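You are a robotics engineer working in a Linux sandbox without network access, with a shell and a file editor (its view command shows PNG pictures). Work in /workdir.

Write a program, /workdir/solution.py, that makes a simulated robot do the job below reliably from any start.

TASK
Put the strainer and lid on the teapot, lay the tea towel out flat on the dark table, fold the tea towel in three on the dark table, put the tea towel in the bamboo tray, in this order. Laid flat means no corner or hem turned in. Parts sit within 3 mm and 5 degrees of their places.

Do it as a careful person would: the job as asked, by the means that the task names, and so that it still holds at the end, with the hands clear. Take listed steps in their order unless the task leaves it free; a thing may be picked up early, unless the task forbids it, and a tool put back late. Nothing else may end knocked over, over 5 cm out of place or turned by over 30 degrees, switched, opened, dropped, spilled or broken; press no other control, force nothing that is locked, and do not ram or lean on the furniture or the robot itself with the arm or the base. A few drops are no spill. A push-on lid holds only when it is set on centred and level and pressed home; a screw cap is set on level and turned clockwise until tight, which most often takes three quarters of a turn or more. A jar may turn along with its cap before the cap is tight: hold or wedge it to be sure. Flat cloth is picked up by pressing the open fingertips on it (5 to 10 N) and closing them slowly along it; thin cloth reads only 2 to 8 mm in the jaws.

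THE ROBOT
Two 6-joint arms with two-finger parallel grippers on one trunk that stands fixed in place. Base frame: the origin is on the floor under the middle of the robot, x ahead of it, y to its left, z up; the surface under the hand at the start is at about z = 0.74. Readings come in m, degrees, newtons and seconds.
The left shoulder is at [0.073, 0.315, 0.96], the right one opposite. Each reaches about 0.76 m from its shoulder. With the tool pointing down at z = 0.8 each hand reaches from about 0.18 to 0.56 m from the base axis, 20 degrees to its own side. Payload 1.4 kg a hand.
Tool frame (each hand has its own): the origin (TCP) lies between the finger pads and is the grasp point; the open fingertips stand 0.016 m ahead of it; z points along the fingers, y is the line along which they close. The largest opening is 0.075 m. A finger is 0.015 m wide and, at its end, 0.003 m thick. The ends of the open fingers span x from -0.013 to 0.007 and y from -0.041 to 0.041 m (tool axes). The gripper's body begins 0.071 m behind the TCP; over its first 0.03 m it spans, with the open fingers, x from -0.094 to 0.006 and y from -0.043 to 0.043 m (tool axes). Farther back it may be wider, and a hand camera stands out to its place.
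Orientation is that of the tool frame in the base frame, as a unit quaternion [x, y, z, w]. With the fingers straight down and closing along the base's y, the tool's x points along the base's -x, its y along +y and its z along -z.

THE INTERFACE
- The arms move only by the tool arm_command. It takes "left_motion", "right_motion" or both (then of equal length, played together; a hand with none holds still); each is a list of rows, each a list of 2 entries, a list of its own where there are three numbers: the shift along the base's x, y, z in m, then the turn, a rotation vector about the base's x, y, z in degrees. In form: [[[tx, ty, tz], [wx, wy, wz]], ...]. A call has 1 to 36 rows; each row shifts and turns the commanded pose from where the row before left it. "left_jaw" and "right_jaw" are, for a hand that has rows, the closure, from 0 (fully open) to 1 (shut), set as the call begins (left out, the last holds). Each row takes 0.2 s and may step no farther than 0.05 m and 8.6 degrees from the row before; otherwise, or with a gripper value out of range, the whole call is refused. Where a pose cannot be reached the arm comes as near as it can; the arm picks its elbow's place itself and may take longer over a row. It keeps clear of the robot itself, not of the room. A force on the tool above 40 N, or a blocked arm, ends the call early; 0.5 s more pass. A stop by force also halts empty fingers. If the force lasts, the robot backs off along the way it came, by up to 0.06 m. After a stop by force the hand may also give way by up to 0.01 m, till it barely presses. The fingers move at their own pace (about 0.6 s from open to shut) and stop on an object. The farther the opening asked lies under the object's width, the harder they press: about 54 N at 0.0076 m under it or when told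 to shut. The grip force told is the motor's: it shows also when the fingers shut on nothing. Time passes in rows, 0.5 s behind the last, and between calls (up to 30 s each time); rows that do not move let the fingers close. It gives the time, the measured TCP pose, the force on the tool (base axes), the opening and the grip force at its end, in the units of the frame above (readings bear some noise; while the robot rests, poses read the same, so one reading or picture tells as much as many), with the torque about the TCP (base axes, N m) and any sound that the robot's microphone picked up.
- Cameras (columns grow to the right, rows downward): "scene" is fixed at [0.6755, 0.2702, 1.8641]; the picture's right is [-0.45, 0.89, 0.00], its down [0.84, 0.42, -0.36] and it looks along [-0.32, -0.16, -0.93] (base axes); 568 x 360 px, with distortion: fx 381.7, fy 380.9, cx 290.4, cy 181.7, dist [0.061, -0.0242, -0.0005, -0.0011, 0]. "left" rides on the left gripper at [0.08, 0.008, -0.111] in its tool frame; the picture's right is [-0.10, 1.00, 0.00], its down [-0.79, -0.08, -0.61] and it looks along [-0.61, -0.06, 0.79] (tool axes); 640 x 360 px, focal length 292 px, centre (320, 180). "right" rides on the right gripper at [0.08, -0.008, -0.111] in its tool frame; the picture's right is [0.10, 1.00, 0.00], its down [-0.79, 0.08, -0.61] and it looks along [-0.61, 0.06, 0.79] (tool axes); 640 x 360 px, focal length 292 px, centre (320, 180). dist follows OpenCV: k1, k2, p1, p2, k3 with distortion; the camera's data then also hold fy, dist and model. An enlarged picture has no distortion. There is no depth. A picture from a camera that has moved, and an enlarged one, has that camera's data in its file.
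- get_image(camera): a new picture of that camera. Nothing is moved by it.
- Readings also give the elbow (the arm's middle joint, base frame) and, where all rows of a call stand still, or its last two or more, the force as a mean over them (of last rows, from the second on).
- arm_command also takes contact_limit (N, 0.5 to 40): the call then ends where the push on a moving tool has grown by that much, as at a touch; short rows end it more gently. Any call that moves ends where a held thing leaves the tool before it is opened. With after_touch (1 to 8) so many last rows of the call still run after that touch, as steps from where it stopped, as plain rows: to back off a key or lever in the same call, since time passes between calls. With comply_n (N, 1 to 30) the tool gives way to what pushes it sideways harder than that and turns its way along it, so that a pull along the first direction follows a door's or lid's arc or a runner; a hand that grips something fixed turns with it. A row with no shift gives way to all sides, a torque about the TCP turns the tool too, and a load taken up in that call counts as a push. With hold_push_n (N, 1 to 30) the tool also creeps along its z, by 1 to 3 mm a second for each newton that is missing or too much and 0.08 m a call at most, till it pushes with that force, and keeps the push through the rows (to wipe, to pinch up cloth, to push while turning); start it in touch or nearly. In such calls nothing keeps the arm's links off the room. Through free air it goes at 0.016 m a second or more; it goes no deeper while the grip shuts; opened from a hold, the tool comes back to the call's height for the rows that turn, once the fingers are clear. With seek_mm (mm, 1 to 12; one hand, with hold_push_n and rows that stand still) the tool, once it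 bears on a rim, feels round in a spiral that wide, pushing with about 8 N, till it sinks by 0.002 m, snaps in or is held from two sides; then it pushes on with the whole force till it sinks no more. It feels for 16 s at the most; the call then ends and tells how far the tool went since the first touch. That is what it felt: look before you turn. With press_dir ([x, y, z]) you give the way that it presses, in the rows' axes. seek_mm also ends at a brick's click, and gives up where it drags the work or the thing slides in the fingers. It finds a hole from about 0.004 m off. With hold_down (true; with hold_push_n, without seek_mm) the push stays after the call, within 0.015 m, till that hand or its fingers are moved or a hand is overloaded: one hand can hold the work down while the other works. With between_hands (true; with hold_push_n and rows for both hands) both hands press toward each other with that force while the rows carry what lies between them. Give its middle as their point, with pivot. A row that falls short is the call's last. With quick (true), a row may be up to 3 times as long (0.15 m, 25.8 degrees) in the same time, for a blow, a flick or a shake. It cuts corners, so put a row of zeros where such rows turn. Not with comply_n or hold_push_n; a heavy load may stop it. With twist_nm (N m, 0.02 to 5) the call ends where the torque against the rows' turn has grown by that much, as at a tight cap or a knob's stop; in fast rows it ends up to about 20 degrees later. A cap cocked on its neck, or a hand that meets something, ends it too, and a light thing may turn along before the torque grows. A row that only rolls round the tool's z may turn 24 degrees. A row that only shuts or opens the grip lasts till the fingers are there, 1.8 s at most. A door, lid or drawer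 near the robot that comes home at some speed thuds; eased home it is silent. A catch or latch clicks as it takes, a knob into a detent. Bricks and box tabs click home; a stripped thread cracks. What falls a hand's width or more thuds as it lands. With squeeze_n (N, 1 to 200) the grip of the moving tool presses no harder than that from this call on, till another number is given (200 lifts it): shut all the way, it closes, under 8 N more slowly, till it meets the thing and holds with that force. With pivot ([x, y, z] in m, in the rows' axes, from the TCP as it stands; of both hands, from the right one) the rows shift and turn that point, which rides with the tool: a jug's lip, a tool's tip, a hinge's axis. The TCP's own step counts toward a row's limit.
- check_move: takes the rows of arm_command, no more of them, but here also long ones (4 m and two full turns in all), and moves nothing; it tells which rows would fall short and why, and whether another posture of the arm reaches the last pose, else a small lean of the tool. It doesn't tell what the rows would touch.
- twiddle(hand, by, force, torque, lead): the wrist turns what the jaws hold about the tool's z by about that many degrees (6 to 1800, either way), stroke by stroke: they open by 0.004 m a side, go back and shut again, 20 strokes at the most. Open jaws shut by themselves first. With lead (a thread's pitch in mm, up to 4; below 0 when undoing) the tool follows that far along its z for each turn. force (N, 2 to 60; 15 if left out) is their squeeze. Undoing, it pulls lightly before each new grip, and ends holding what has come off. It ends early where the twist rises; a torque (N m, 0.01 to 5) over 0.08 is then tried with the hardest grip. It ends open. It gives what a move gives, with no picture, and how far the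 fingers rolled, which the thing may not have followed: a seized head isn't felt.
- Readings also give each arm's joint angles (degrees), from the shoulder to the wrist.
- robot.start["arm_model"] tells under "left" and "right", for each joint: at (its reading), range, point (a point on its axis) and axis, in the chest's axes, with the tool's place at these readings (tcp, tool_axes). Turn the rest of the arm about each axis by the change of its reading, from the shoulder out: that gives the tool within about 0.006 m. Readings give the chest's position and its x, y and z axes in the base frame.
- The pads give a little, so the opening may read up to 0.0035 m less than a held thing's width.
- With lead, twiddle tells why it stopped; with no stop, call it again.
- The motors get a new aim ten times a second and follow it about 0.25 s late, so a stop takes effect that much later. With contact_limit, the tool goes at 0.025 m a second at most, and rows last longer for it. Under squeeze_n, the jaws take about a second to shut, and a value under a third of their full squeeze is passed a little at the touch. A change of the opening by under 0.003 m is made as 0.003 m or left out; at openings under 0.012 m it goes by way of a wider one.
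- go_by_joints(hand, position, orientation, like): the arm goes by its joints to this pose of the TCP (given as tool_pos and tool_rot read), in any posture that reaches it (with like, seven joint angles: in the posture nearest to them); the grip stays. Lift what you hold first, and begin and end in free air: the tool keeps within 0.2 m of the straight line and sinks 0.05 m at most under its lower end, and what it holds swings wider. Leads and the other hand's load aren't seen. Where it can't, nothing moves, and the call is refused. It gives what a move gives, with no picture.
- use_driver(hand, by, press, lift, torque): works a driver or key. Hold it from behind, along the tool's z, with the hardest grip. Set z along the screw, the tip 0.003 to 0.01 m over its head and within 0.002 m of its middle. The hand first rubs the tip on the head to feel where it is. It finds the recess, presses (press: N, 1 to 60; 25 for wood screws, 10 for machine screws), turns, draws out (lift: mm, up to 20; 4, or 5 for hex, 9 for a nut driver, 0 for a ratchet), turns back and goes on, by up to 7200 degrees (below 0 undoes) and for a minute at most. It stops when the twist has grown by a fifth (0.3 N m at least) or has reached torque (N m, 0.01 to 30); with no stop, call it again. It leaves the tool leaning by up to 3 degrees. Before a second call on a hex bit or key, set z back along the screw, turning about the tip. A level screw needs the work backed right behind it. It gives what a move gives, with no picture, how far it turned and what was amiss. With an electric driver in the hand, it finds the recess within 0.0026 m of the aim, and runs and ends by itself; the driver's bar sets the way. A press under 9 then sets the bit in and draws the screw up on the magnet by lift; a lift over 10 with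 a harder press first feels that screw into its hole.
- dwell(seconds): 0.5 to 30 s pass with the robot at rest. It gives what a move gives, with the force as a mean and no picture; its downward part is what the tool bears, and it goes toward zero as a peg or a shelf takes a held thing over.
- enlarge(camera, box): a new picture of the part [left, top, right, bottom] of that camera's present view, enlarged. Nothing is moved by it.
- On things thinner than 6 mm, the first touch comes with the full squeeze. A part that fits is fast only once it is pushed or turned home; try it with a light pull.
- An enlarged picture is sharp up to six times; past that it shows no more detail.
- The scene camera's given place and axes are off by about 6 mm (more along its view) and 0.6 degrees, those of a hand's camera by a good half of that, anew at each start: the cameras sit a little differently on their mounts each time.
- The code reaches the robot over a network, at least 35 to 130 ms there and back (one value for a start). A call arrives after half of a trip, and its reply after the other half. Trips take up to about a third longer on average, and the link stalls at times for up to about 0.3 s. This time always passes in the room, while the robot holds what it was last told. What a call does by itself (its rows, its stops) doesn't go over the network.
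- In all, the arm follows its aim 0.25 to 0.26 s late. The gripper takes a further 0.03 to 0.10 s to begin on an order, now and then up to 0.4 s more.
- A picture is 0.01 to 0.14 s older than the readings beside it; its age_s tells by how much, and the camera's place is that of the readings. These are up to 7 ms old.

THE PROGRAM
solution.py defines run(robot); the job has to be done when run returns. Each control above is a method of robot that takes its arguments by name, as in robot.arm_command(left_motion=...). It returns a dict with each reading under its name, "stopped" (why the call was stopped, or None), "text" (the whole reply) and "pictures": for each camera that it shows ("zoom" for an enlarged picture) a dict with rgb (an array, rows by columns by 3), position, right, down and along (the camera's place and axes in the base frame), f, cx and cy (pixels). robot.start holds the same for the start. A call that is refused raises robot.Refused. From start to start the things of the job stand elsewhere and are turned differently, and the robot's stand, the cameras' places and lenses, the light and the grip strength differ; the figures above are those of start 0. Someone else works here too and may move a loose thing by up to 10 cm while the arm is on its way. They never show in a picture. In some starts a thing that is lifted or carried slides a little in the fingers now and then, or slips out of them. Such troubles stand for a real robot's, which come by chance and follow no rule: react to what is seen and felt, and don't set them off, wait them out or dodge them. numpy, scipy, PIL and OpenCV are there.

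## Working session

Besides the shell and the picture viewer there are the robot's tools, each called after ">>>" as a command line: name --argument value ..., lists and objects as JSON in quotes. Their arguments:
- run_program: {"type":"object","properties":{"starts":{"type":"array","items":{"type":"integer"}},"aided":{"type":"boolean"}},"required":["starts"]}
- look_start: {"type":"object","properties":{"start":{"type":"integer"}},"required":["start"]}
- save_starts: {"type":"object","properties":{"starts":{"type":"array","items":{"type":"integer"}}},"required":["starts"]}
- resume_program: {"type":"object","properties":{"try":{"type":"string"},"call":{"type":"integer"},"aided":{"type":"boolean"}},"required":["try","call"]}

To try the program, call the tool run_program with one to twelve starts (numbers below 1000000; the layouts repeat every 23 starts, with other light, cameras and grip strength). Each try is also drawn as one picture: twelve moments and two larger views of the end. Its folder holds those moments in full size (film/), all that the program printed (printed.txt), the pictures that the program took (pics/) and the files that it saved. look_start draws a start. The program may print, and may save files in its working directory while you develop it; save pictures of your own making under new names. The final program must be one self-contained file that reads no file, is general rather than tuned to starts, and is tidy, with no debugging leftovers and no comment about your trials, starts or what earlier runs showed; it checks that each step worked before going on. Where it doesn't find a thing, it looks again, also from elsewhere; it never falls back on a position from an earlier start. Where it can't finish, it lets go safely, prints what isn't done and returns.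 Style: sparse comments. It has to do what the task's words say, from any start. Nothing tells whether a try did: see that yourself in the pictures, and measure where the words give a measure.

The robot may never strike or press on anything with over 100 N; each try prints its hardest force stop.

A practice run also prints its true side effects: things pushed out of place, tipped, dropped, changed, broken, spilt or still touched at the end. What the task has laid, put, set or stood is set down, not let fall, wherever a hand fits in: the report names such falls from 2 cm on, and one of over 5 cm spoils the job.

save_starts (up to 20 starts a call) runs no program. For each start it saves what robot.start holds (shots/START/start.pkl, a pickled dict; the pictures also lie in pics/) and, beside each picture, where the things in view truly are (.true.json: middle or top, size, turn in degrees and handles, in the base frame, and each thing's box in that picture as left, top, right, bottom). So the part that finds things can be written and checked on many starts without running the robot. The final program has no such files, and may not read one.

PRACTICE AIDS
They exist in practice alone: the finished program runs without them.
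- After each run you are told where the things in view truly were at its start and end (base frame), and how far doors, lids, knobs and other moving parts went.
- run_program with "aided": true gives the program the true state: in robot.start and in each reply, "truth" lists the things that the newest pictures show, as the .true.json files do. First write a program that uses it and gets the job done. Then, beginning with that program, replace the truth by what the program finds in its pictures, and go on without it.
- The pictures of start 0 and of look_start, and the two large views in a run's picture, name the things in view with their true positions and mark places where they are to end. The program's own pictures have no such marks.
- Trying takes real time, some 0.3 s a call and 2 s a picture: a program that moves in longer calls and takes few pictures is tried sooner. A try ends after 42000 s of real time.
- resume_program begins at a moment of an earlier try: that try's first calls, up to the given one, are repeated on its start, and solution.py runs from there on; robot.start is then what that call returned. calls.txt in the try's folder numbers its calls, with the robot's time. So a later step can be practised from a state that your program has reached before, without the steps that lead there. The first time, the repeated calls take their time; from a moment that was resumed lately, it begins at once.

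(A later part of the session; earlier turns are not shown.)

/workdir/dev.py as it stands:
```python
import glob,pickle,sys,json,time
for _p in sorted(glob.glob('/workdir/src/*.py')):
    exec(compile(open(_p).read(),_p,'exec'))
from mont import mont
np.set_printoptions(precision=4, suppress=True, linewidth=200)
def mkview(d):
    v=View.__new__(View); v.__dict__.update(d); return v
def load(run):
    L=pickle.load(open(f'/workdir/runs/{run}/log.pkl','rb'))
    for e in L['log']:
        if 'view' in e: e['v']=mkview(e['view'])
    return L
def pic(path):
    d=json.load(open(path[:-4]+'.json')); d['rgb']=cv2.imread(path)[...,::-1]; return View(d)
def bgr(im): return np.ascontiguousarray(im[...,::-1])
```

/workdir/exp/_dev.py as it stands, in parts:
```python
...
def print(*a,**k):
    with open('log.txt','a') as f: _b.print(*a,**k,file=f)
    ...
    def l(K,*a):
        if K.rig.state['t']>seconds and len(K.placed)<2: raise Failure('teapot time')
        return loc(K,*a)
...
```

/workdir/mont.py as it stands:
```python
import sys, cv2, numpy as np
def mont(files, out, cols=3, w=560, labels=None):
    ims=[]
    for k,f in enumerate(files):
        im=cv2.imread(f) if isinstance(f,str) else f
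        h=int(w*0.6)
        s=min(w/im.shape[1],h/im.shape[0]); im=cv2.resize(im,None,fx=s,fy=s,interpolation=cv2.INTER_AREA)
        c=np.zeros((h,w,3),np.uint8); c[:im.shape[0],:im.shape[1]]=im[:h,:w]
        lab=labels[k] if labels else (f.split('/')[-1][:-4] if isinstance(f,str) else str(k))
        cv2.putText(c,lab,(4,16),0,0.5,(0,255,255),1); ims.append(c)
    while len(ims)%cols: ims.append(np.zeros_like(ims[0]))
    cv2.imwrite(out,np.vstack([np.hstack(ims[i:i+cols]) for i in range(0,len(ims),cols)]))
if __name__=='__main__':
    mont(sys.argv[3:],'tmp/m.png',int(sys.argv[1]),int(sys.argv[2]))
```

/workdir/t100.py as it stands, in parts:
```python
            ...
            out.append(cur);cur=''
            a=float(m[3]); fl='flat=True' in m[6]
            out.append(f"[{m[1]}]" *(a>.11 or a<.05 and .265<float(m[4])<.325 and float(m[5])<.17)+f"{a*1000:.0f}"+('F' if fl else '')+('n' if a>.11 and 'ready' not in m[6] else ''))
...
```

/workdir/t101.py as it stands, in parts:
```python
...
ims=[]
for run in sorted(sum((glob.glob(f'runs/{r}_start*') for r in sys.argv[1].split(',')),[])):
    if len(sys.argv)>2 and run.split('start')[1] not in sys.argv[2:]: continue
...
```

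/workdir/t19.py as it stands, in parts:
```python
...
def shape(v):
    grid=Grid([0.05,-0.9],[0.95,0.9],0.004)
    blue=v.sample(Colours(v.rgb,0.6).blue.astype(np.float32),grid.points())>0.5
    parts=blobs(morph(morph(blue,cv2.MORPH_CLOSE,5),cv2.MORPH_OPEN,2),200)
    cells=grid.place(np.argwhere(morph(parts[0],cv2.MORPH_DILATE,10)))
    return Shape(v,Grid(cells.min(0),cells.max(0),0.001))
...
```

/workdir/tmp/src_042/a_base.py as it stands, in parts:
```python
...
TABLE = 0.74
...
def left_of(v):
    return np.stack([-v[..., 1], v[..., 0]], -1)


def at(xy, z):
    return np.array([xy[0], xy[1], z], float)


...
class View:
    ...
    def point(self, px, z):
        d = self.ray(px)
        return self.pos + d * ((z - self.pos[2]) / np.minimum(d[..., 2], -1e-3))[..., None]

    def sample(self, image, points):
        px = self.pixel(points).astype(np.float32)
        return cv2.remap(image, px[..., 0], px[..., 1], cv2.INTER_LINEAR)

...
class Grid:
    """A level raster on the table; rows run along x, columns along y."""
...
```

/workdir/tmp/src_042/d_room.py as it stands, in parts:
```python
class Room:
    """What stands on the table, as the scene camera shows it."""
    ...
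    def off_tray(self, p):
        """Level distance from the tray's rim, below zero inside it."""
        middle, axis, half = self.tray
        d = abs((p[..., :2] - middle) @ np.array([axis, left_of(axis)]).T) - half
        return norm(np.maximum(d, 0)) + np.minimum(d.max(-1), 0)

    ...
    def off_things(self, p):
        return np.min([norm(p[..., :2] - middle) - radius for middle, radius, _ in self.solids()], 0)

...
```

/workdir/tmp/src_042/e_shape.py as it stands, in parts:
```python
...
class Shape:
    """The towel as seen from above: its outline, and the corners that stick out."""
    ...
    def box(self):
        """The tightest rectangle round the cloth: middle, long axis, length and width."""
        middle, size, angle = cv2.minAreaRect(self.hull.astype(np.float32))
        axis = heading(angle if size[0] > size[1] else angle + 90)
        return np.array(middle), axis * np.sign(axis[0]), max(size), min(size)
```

View /workdir/tmp/m1.png

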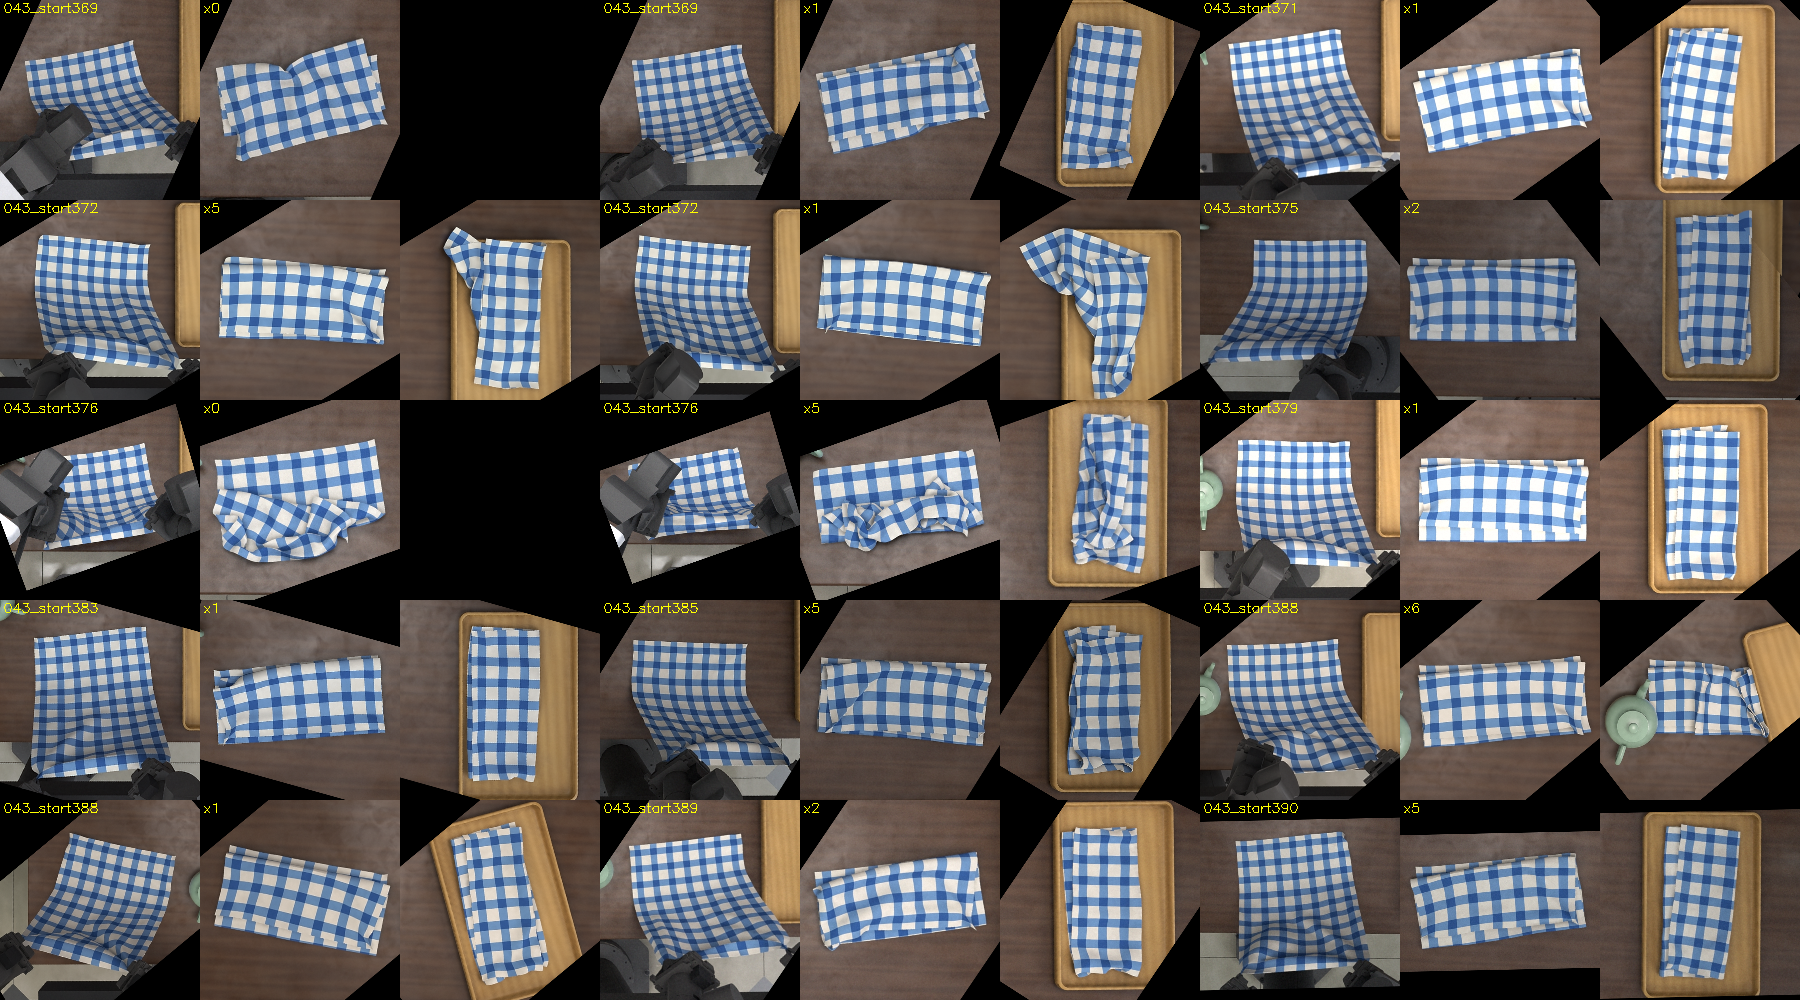

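View /workdir/tmp/m.png

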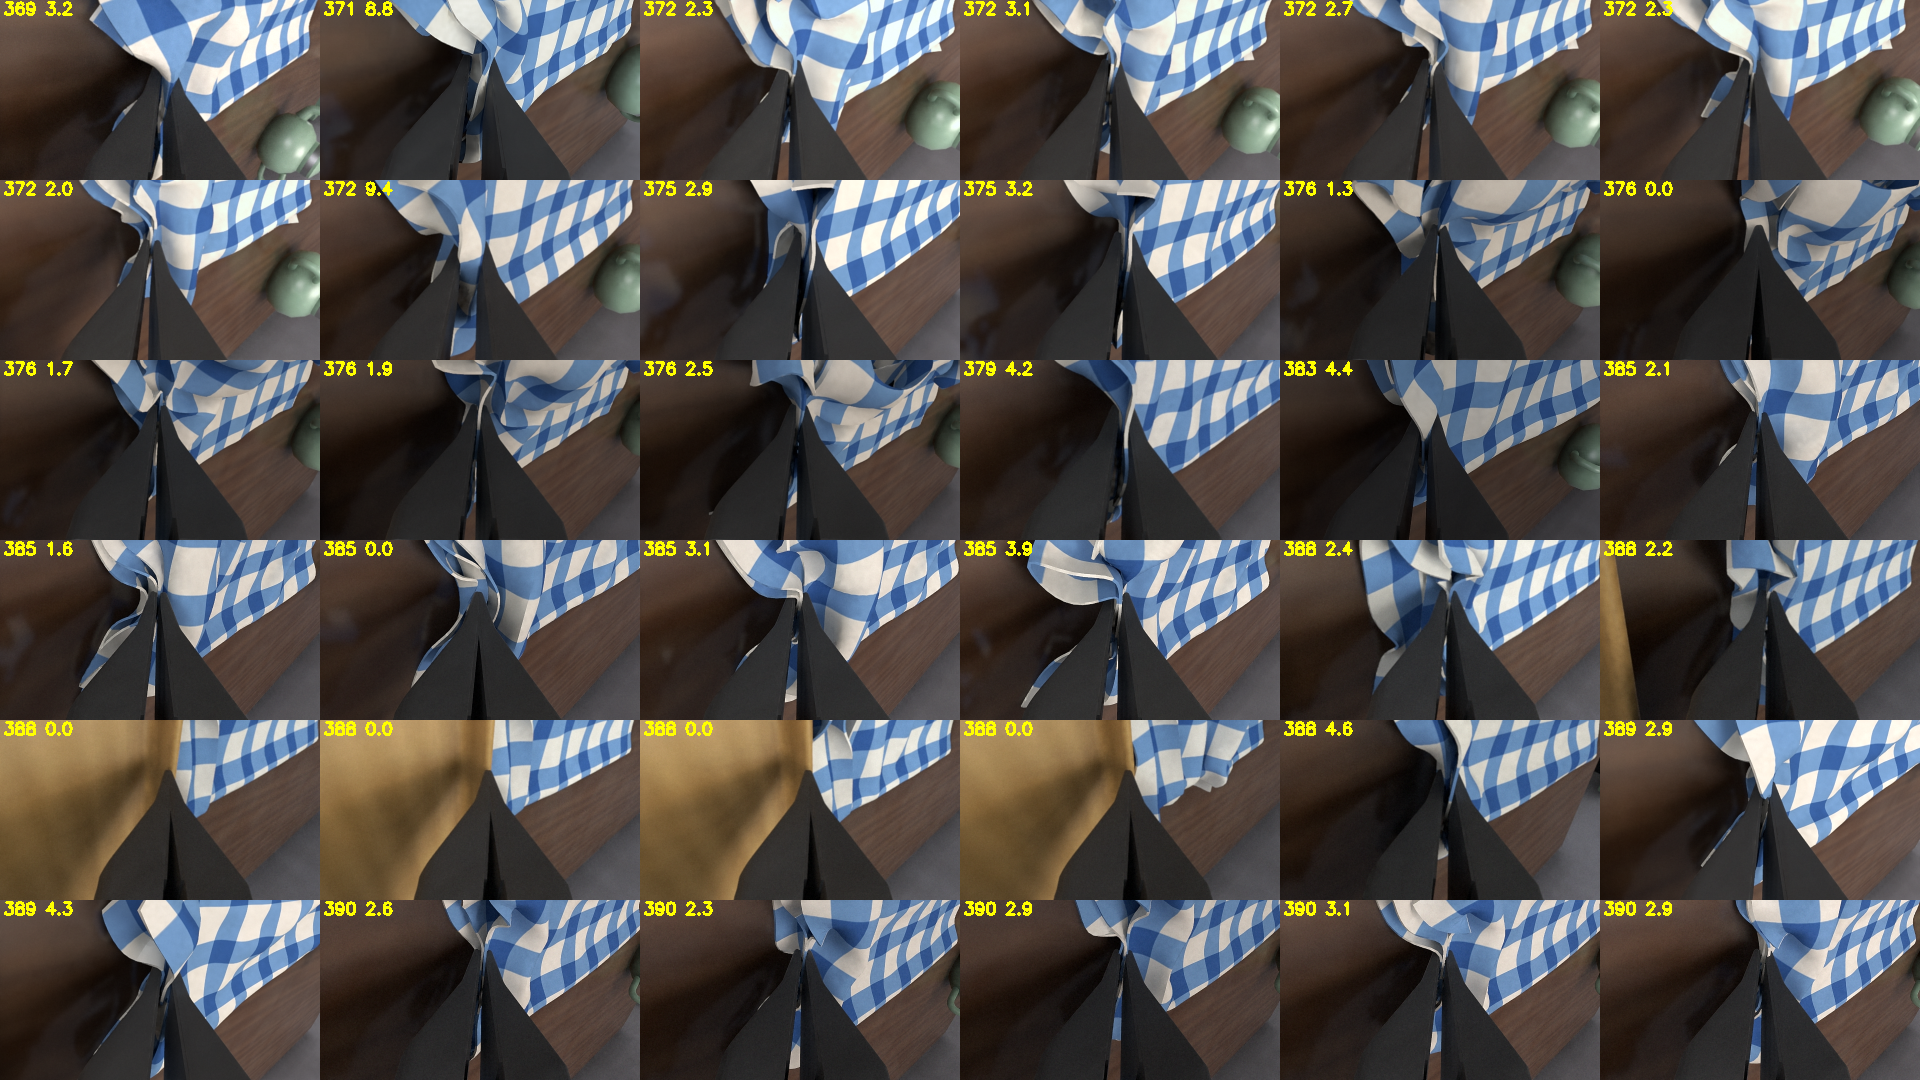

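```bash
cd /workdir && cat > t102.py <<'EOF'
from dev import *
for run in sys.argv[1:]:
    L=[e for e in load(run)['log'] if e['tag']=='look']; out=[]
    for i,e in enumerate(L):
        if 'scoop' in e.get('did',''):
            R=Room(); R.__dict__.update(e['room']); v=e['v']; c=v.point(np.array(v.rgb.shape[1::-1])/2,TABLE)[:2]; s=Shape(v,Grid(c-.22,c+.22,.001)); m,ax,l,w=s.box(); ax=ax*np.sign(ax[1])
            out.append(f"{i}: right y {(m-ax*l/2)[1]:.3f} left y {(m+ax*l/2)[1]:.3f} x {m[0]:.2f} gap {R.off_tray(m-ax*l/2)*1000:.0f} pot {R.off_things(s.outline).min()*1000:.0f} fill {s.area/l/w:.2f}")
    print(run); print('\n'.join(out))
EOF
python3 t102.py 043_start388 043_start372 043_start385 043_start390; grep -n -A14 "^LOOK 14 " runs/043_start372/log.txt | cut -c1-200; awk '$1>=352 && $1<=372' runs/043_start372/moves.txt | cut -c1-150
```

```text
043_start388
4: right y -0.352 left y -0.048 x 0.44 gap 40 pot 24 fill 0.92
5: right y -0.382 left y -0.076 x 0.44 gap 8 pot 52 fill 0.92
6: right y -0.405 left y -0.110 x 0.44 gap -13 pot 84 fill 0.92
7: right y -0.359 left y -0.090 x 0.44 gap -18 pot 65 fill 0.91
8: right y -0.323 left y -0.048 x 0.43 gap -22 pot 21 fill 0.91
9: right y -0.285 left y -0.006 x 0.43 gap -24 pot -6 fill 0.85
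22: right y 0.112 left y 0.409 x 0.42 gap 334 pot 35 fill 0.96
043_start372
4: right y -0.185 left y 0.116 x 0.43 gap 55 pot 33 fill 0.93
5: right y -0.193 left y 0.109 x 0.43 gap 47 pot 35 fill 0.92
6: right y -0.187 left y 0.110 x 0.43 gap 51 pot 35 fill 0.91
7: right y -0.184 left y 0.109 x 0.43 gap 56 pot 35 fill 0.87
8: right y -0.183 left y 0.109 x 0.43 gap 57 pot 35 fill 0.87
14: right y -0.192 left y 0.110 x 0.44 gap 48 pot 17 fill 0.96
043_start385
19: right y -0.230 left y 0.077 x 0.46 gap 103 pot 88 fill 0.92
20: right y -0.217 left y 0.086 x 0.45 gap 117 pot 82 fill 0.93
21: right y -0.225 left y 0.081 x 0.45 gap 108 pot 88 fill 0.92
22: right y -0.225 left y 0.071 x 0.45 gap 103 pot 97 fill 0.95
23: right y -0.220 left y 0.072 x 0.44 gap 113 pot 97 fill 0.94
043_start390
10: right y -0.159 left y 0.148 x 0.47 gap 130 pot 106 fill 0.92
11: right y -0.149 left y 0.149 x 0.47 gap 139 pot 106 fill 0.91
12: right y -0.155 left y 0.149 x 0.47 gap 133 pot 107 fill 0.92
13: right y -0.155 left y 0.151 x 0.47 gap 133 pot 106 fill 0.93
14: right y -0.148 left y 0.150 x 0.47 gap 140 pot 106 fill 0.91
180:LOOK 14 t=543 real=1108 call=337 area=0.040 box=[0.303 0.138] flat=False 
181-    truth [[0.387, 0.102, 0.754], [0.367, -0.175, 0.745], [0.495, -0.191, 0.741], [0.527, 0.102, 0.741]] open 0.34 top 0.759
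182-    SHUT r z=0.760 F=2 lean=45 open=60 w=9.4 (15, 90, 0.5, True)
183-[pinched] t=554.2  | r: [ 0.426 -0.137  0.752] F=[-2. -1.  2.] w=9.4
184-   scoop -> True t 554.2
185-[hung] t=561.4  | r: [ 0.611 -0.354  1.047] F=[-3.  1. -1.] w=8.2
186-   stow -> None t 573.3
187-LOOK 15 t=576 real=1190 call=357 area=0.045 box=[0.355 0.222] flat=False 
188-    truth [[0.536, -0.29, 0.767], [0.259, -0.309, 0.749], [0.532, -0.318, 0.747], [0.559, -0.163, 0.741]] open 0.36 top 0.795
189-   choose -> {'r': (array([ 0.56, -0.16]), 1.0, True)} t 575.8
190-    SHUT r z=0.736 F=10 lean=11 open=38 w=1.6 (15, 90, 0.5, True)
191-   lay -> None t 606.5
192-   trail_out -> None t 606.5
193-LOOK 16 t=609 real=1256 call=371 area=0.054 box=[0.446 0.167] flat=False 
194-    truth [[0.385, 0.015, 0.751], [0.355, 0.052, 0.754], [0.321, -0.222, 0.742], [0.347, -0.384, 0.747]] open 0.44 top 0.781
352 t=571 n=1 | r tip=[ 0.3   -0.357  0.747] lag=[-0. -2.  8.] z=[ 0.  0. -1.] F=[0. 1. 2.] w=23.0/0 
353 t=572 n=3 | r tip=[ 0.277 -0.354  0.749] lag=[ 4. -2.  3.] z=[ 0.  0. -1.] F=[ 3. -1. -1.] w=23.0/0 
354 t=573 n=3 | r tip=[ 0.273 -0.353  0.797] lag=[ 9. -4.  4.] z=[-0.  0. -1.] F=[ 0.  1. -2.] w=23.0/0 
355 t=576 n=9 | r tip=[ 0.179 -0.537  0.966] lag=[ 8. -1.  4.] z=[-0. -0. -1.] F=[-2.  4. -3.] w=23.0/0 
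358 t=581 n=19 | r tip=[ 0.552 -0.179  0.859] lag=[-2.  1. -0.] z=[ 0.1  0.2 -1. ] F=[ 1. -0.  0.] w=37.8/0 
360 t=584 n=3 | r tip=[ 0.552 -0.178  0.766] lag=[-1. -0. -6.] z=[ 0.1  0.2 -1. ] F=[ 7.  2. -0.] w=37.8/0 
361 t=586 n=8 | r tip=[ 0.55  -0.178  0.736] lag=[-11.  -3. -26.] z=[ 0.1  0.2 -1. ] F=[ 4.  1. 10.] w=37.8/0 
362 t=592 n=2 | r tip=[ 0.559 -0.18   0.736] lag=[-19.  -2. -27.] z=[ 0.1  0.2 -1. ] F=[-2. -1.  8.] w=1.6/28 
363 t=596 n=18 | r tip=[ 0.455 -0.005  1.177] lag=[-2.  3. 12.] z=[ 0.5  0.6 -0.7] F=[-0. -0.  1.] w=1.6/26 
364 t=598 n=6 | r tip=[0.345 0.173 1.247] lag=[3. 3. 9.] z=[ 0.4  0.8 -0.4] F=[-4. -7. -8.] w=1.6/26 
366 t=604 n=19 | r tip=[ 0.347 -0.372  0.76 ] lag=[ 1. -3.  3.] z=[ 0.  -0.2 -1. ] F=[-6.  2.  1.] w=1.6/26 
367 t=605 n=1 | r tip=[ 0.347 -0.373  0.76 ] lag=[ 1. -1.  3.] z=[ 0.  -0.2 -1. ] F=[-2.  1.  1.] w=52.6/0 
368 t=606 n=3 | r tip=[ 0.347 -0.369  0.811] lag=[2. 1. 3.] z=[-0.  -0.2 -1. ] F=[ 1. -2. -3.] w=52.6/0 
369 t=609 n=9 | r tip=[ 0.187 -0.539  0.967] lag=[-0.  1.  2.] z=[-0. -0. -1.] F=[-2.  4. -3.] w=52.6/0 
372 t=614 n=15 | l tip=[0.368 0.003 0.86 ] lag=[ 2. -2. -0.] z=[-0.  0. -1.] F=[-7.  5. -2.] w=37.1/0 | r tip=[ 0.337 -0.374  0.861] lag=[-0.  1. -2.]
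```

```bash
cd /workdir && cat > t103.py <<'EOF'
# near-flat states: t103.py RUN [F|N] [starts]
from dev import *
import glob,os
W=int(os.environ.get('W',300)); N=int(os.environ.get('C',6)); ims=[]
for run in sorted(sum((glob.glob(f'runs/{r}_start*') for r in sys.argv[1].split(',')),[])):
    if len(sys.argv)>3 and run.split('start')[1] not in sys.argv[3:]: continue
    L=[e for e in load(run[5:])['log'] if e['tag']=='look']
    info={int(l.split()[1]):l for l in open(run+'/log.txt') if l.startswith('LOOK') and l.split()[1].isdigit()}
    for i,e in enumerate(L):
        if i not in info: continue
        a=float(info[i].split('area=')[1][:5]); fl='flat=True' in info[i]
        if a<.112 or fl!=(sys.argv[2]=='F'): continue
        v=e['v']; c=v.point(np.array(v.rgb.shape[1::-1])/2,TABLE)[:2]; s=Shape(v,Grid(c-.35,c+.35,.001)); m,ax,l,w=s.box()
        u,vv=np.meshgrid(np.linspace(.18,-.18,W),np.linspace(.235,-.235,int(W*1.3))); P=at(m+vv[...,None]*ax+u[...,None]*left_of(ax),.743)
        im=np.ascontiguousarray(bgr(v.sample(v.rgb,P))); t=e.get('truth') or {}
        cv2.putText(im,f"{run.split('start')[1]}.{i} a{a*1000:.0f} o{t.get('lies_open','')} top{(t.get('top_z',.74)-.74)*1000:.0f}",(3,13),0,0.5,(0,255,255),1); ims.append(im)
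cv2.imwrite('tmp/m.png',np.vstack([np.hstack((ims[i:i+N]+[0*ims[0]]*N)[:N]) for i in range(0,len(ims),N)]))
EOF
python3 t103.py 043 F; cp tmp/m.png tmp/m1.png; python3 t103.py 043 N
```

```text
Traceback (most recent call last):
  File "/workdir/t103.py", line 14, in <module>
    u,vv=np.meshgrid(np.linspace(.18,-.18,W),np.linspace(.235,-.235,int(W*1.3))); P=at(m+vv[...,None]*ax+u[...,None]*left_of(ax),.743)
                                                                                    ~~^^^^^^^^^^^^^^^^^^^^^^^^^^^^^^^^^^^^^^^^^^^^^^^^
  File "/workdir/src/a_base.py", line 47, in at
    return np.array([xy[0], xy[1], z], float)
           ~~~~~~~~^^^^^^^^^^^^^^^^^^^^^^^^^^
ValueError: setting an array element with a sequence. The requested array has an inhomogeneous shape after 1 dimensions. The detected shape was (3,) + inhomogeneous part.
Traceback (most recent call last):
  File "/workdir/t103.py", line 14, in <module>
    u,vv=np.meshgrid(np.linspace(.18,-.18,W),np.linspace(.235,-.235,int(W*1.3))); P=at(m+vv[...,None]*ax+u[...,None]*left_of(ax),.743)
                                                                                    ~~^^^^^^^^^^^^^^^^^^^^^^^^^^^^^^^^^^^^^^^^^^^^^^^^
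  File "/workdir/src/a_base.py", line 47, in at
    return np.array([xy[0], xy[1], z], float)
           ~~~~~~~~^^^^^^^^^^^^^^^^^^^^^^^^^^
ValueError: setting an array element with a sequence. The requested array has an inhomogeneous shape after 1 dimensions. The detected shape was (3,) + inhomogeneous part.
```

View /workdir/tmp/m1.png

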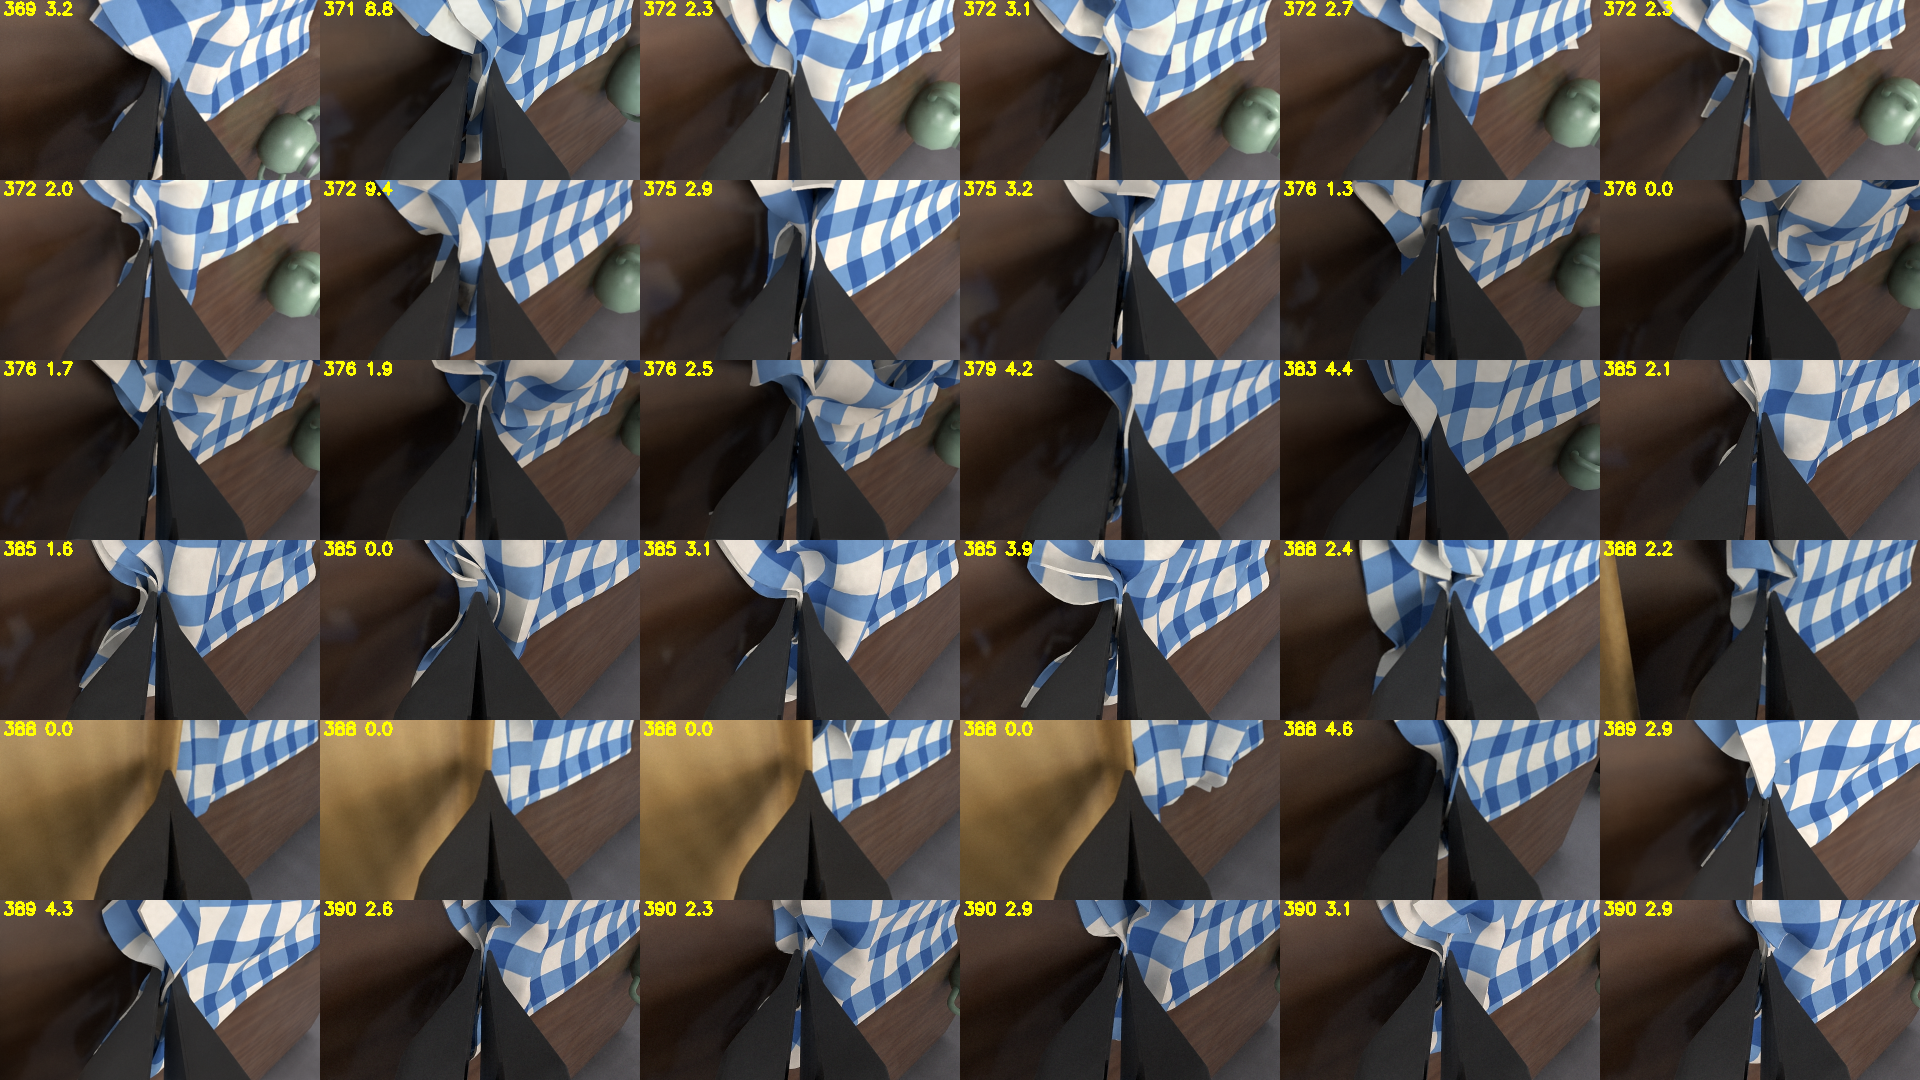

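View /workdir/tmp/m.png

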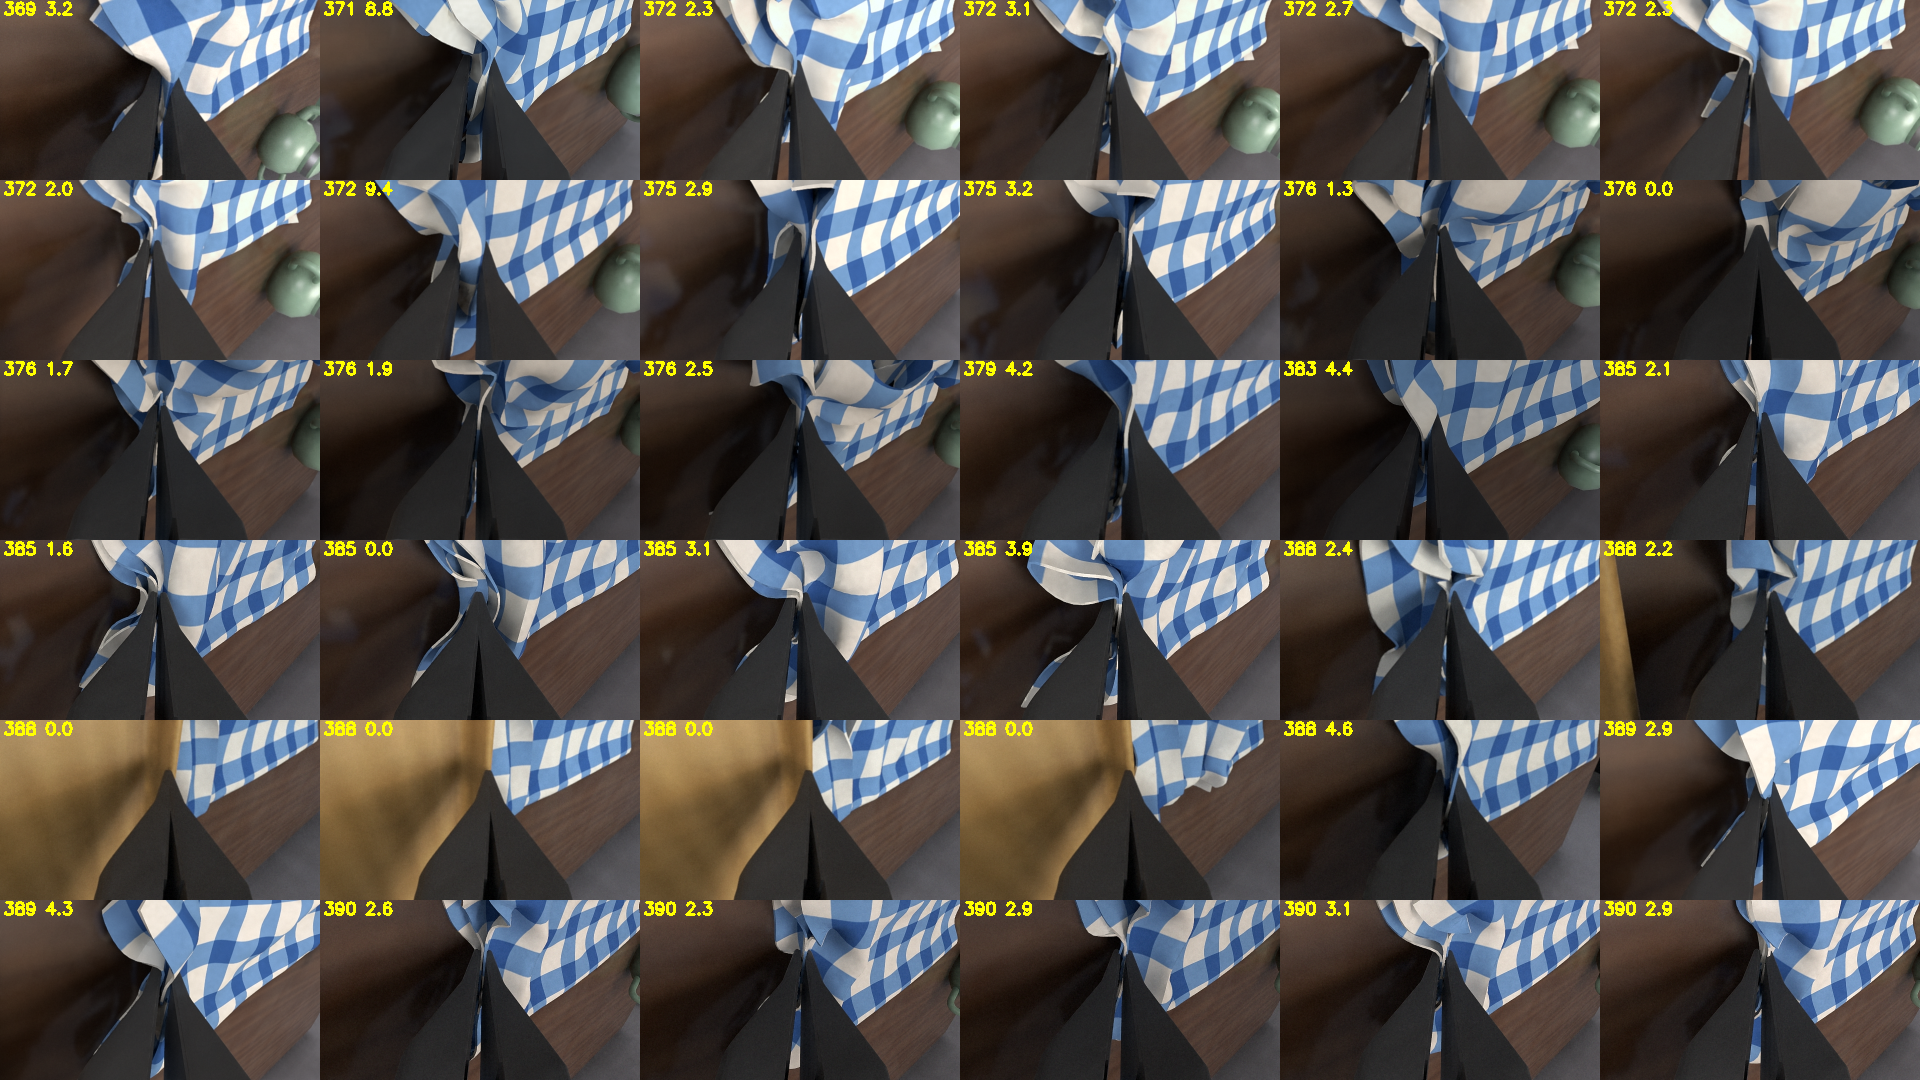

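```bash
cd /workdir && sed -i 's/P=at(m+vv\[...,None\]\*ax+u\[...,None\]\*left_of(ax),.743)/P=np.dstack([m+vv[...,None]*ax+u[...,None]*left_of(ax),0*u+.743])/' t103.py && rm tmp/m.png tmp/m1.png && python3 t103.py 043 F && cp tmp/m.png tmp/m1.png && python3 t103.py 043 N && ls tmp/m*.png
```

```text
tmp/m.png
tmp/m0.png
tmp/m1.png
tmp/m2.png
```

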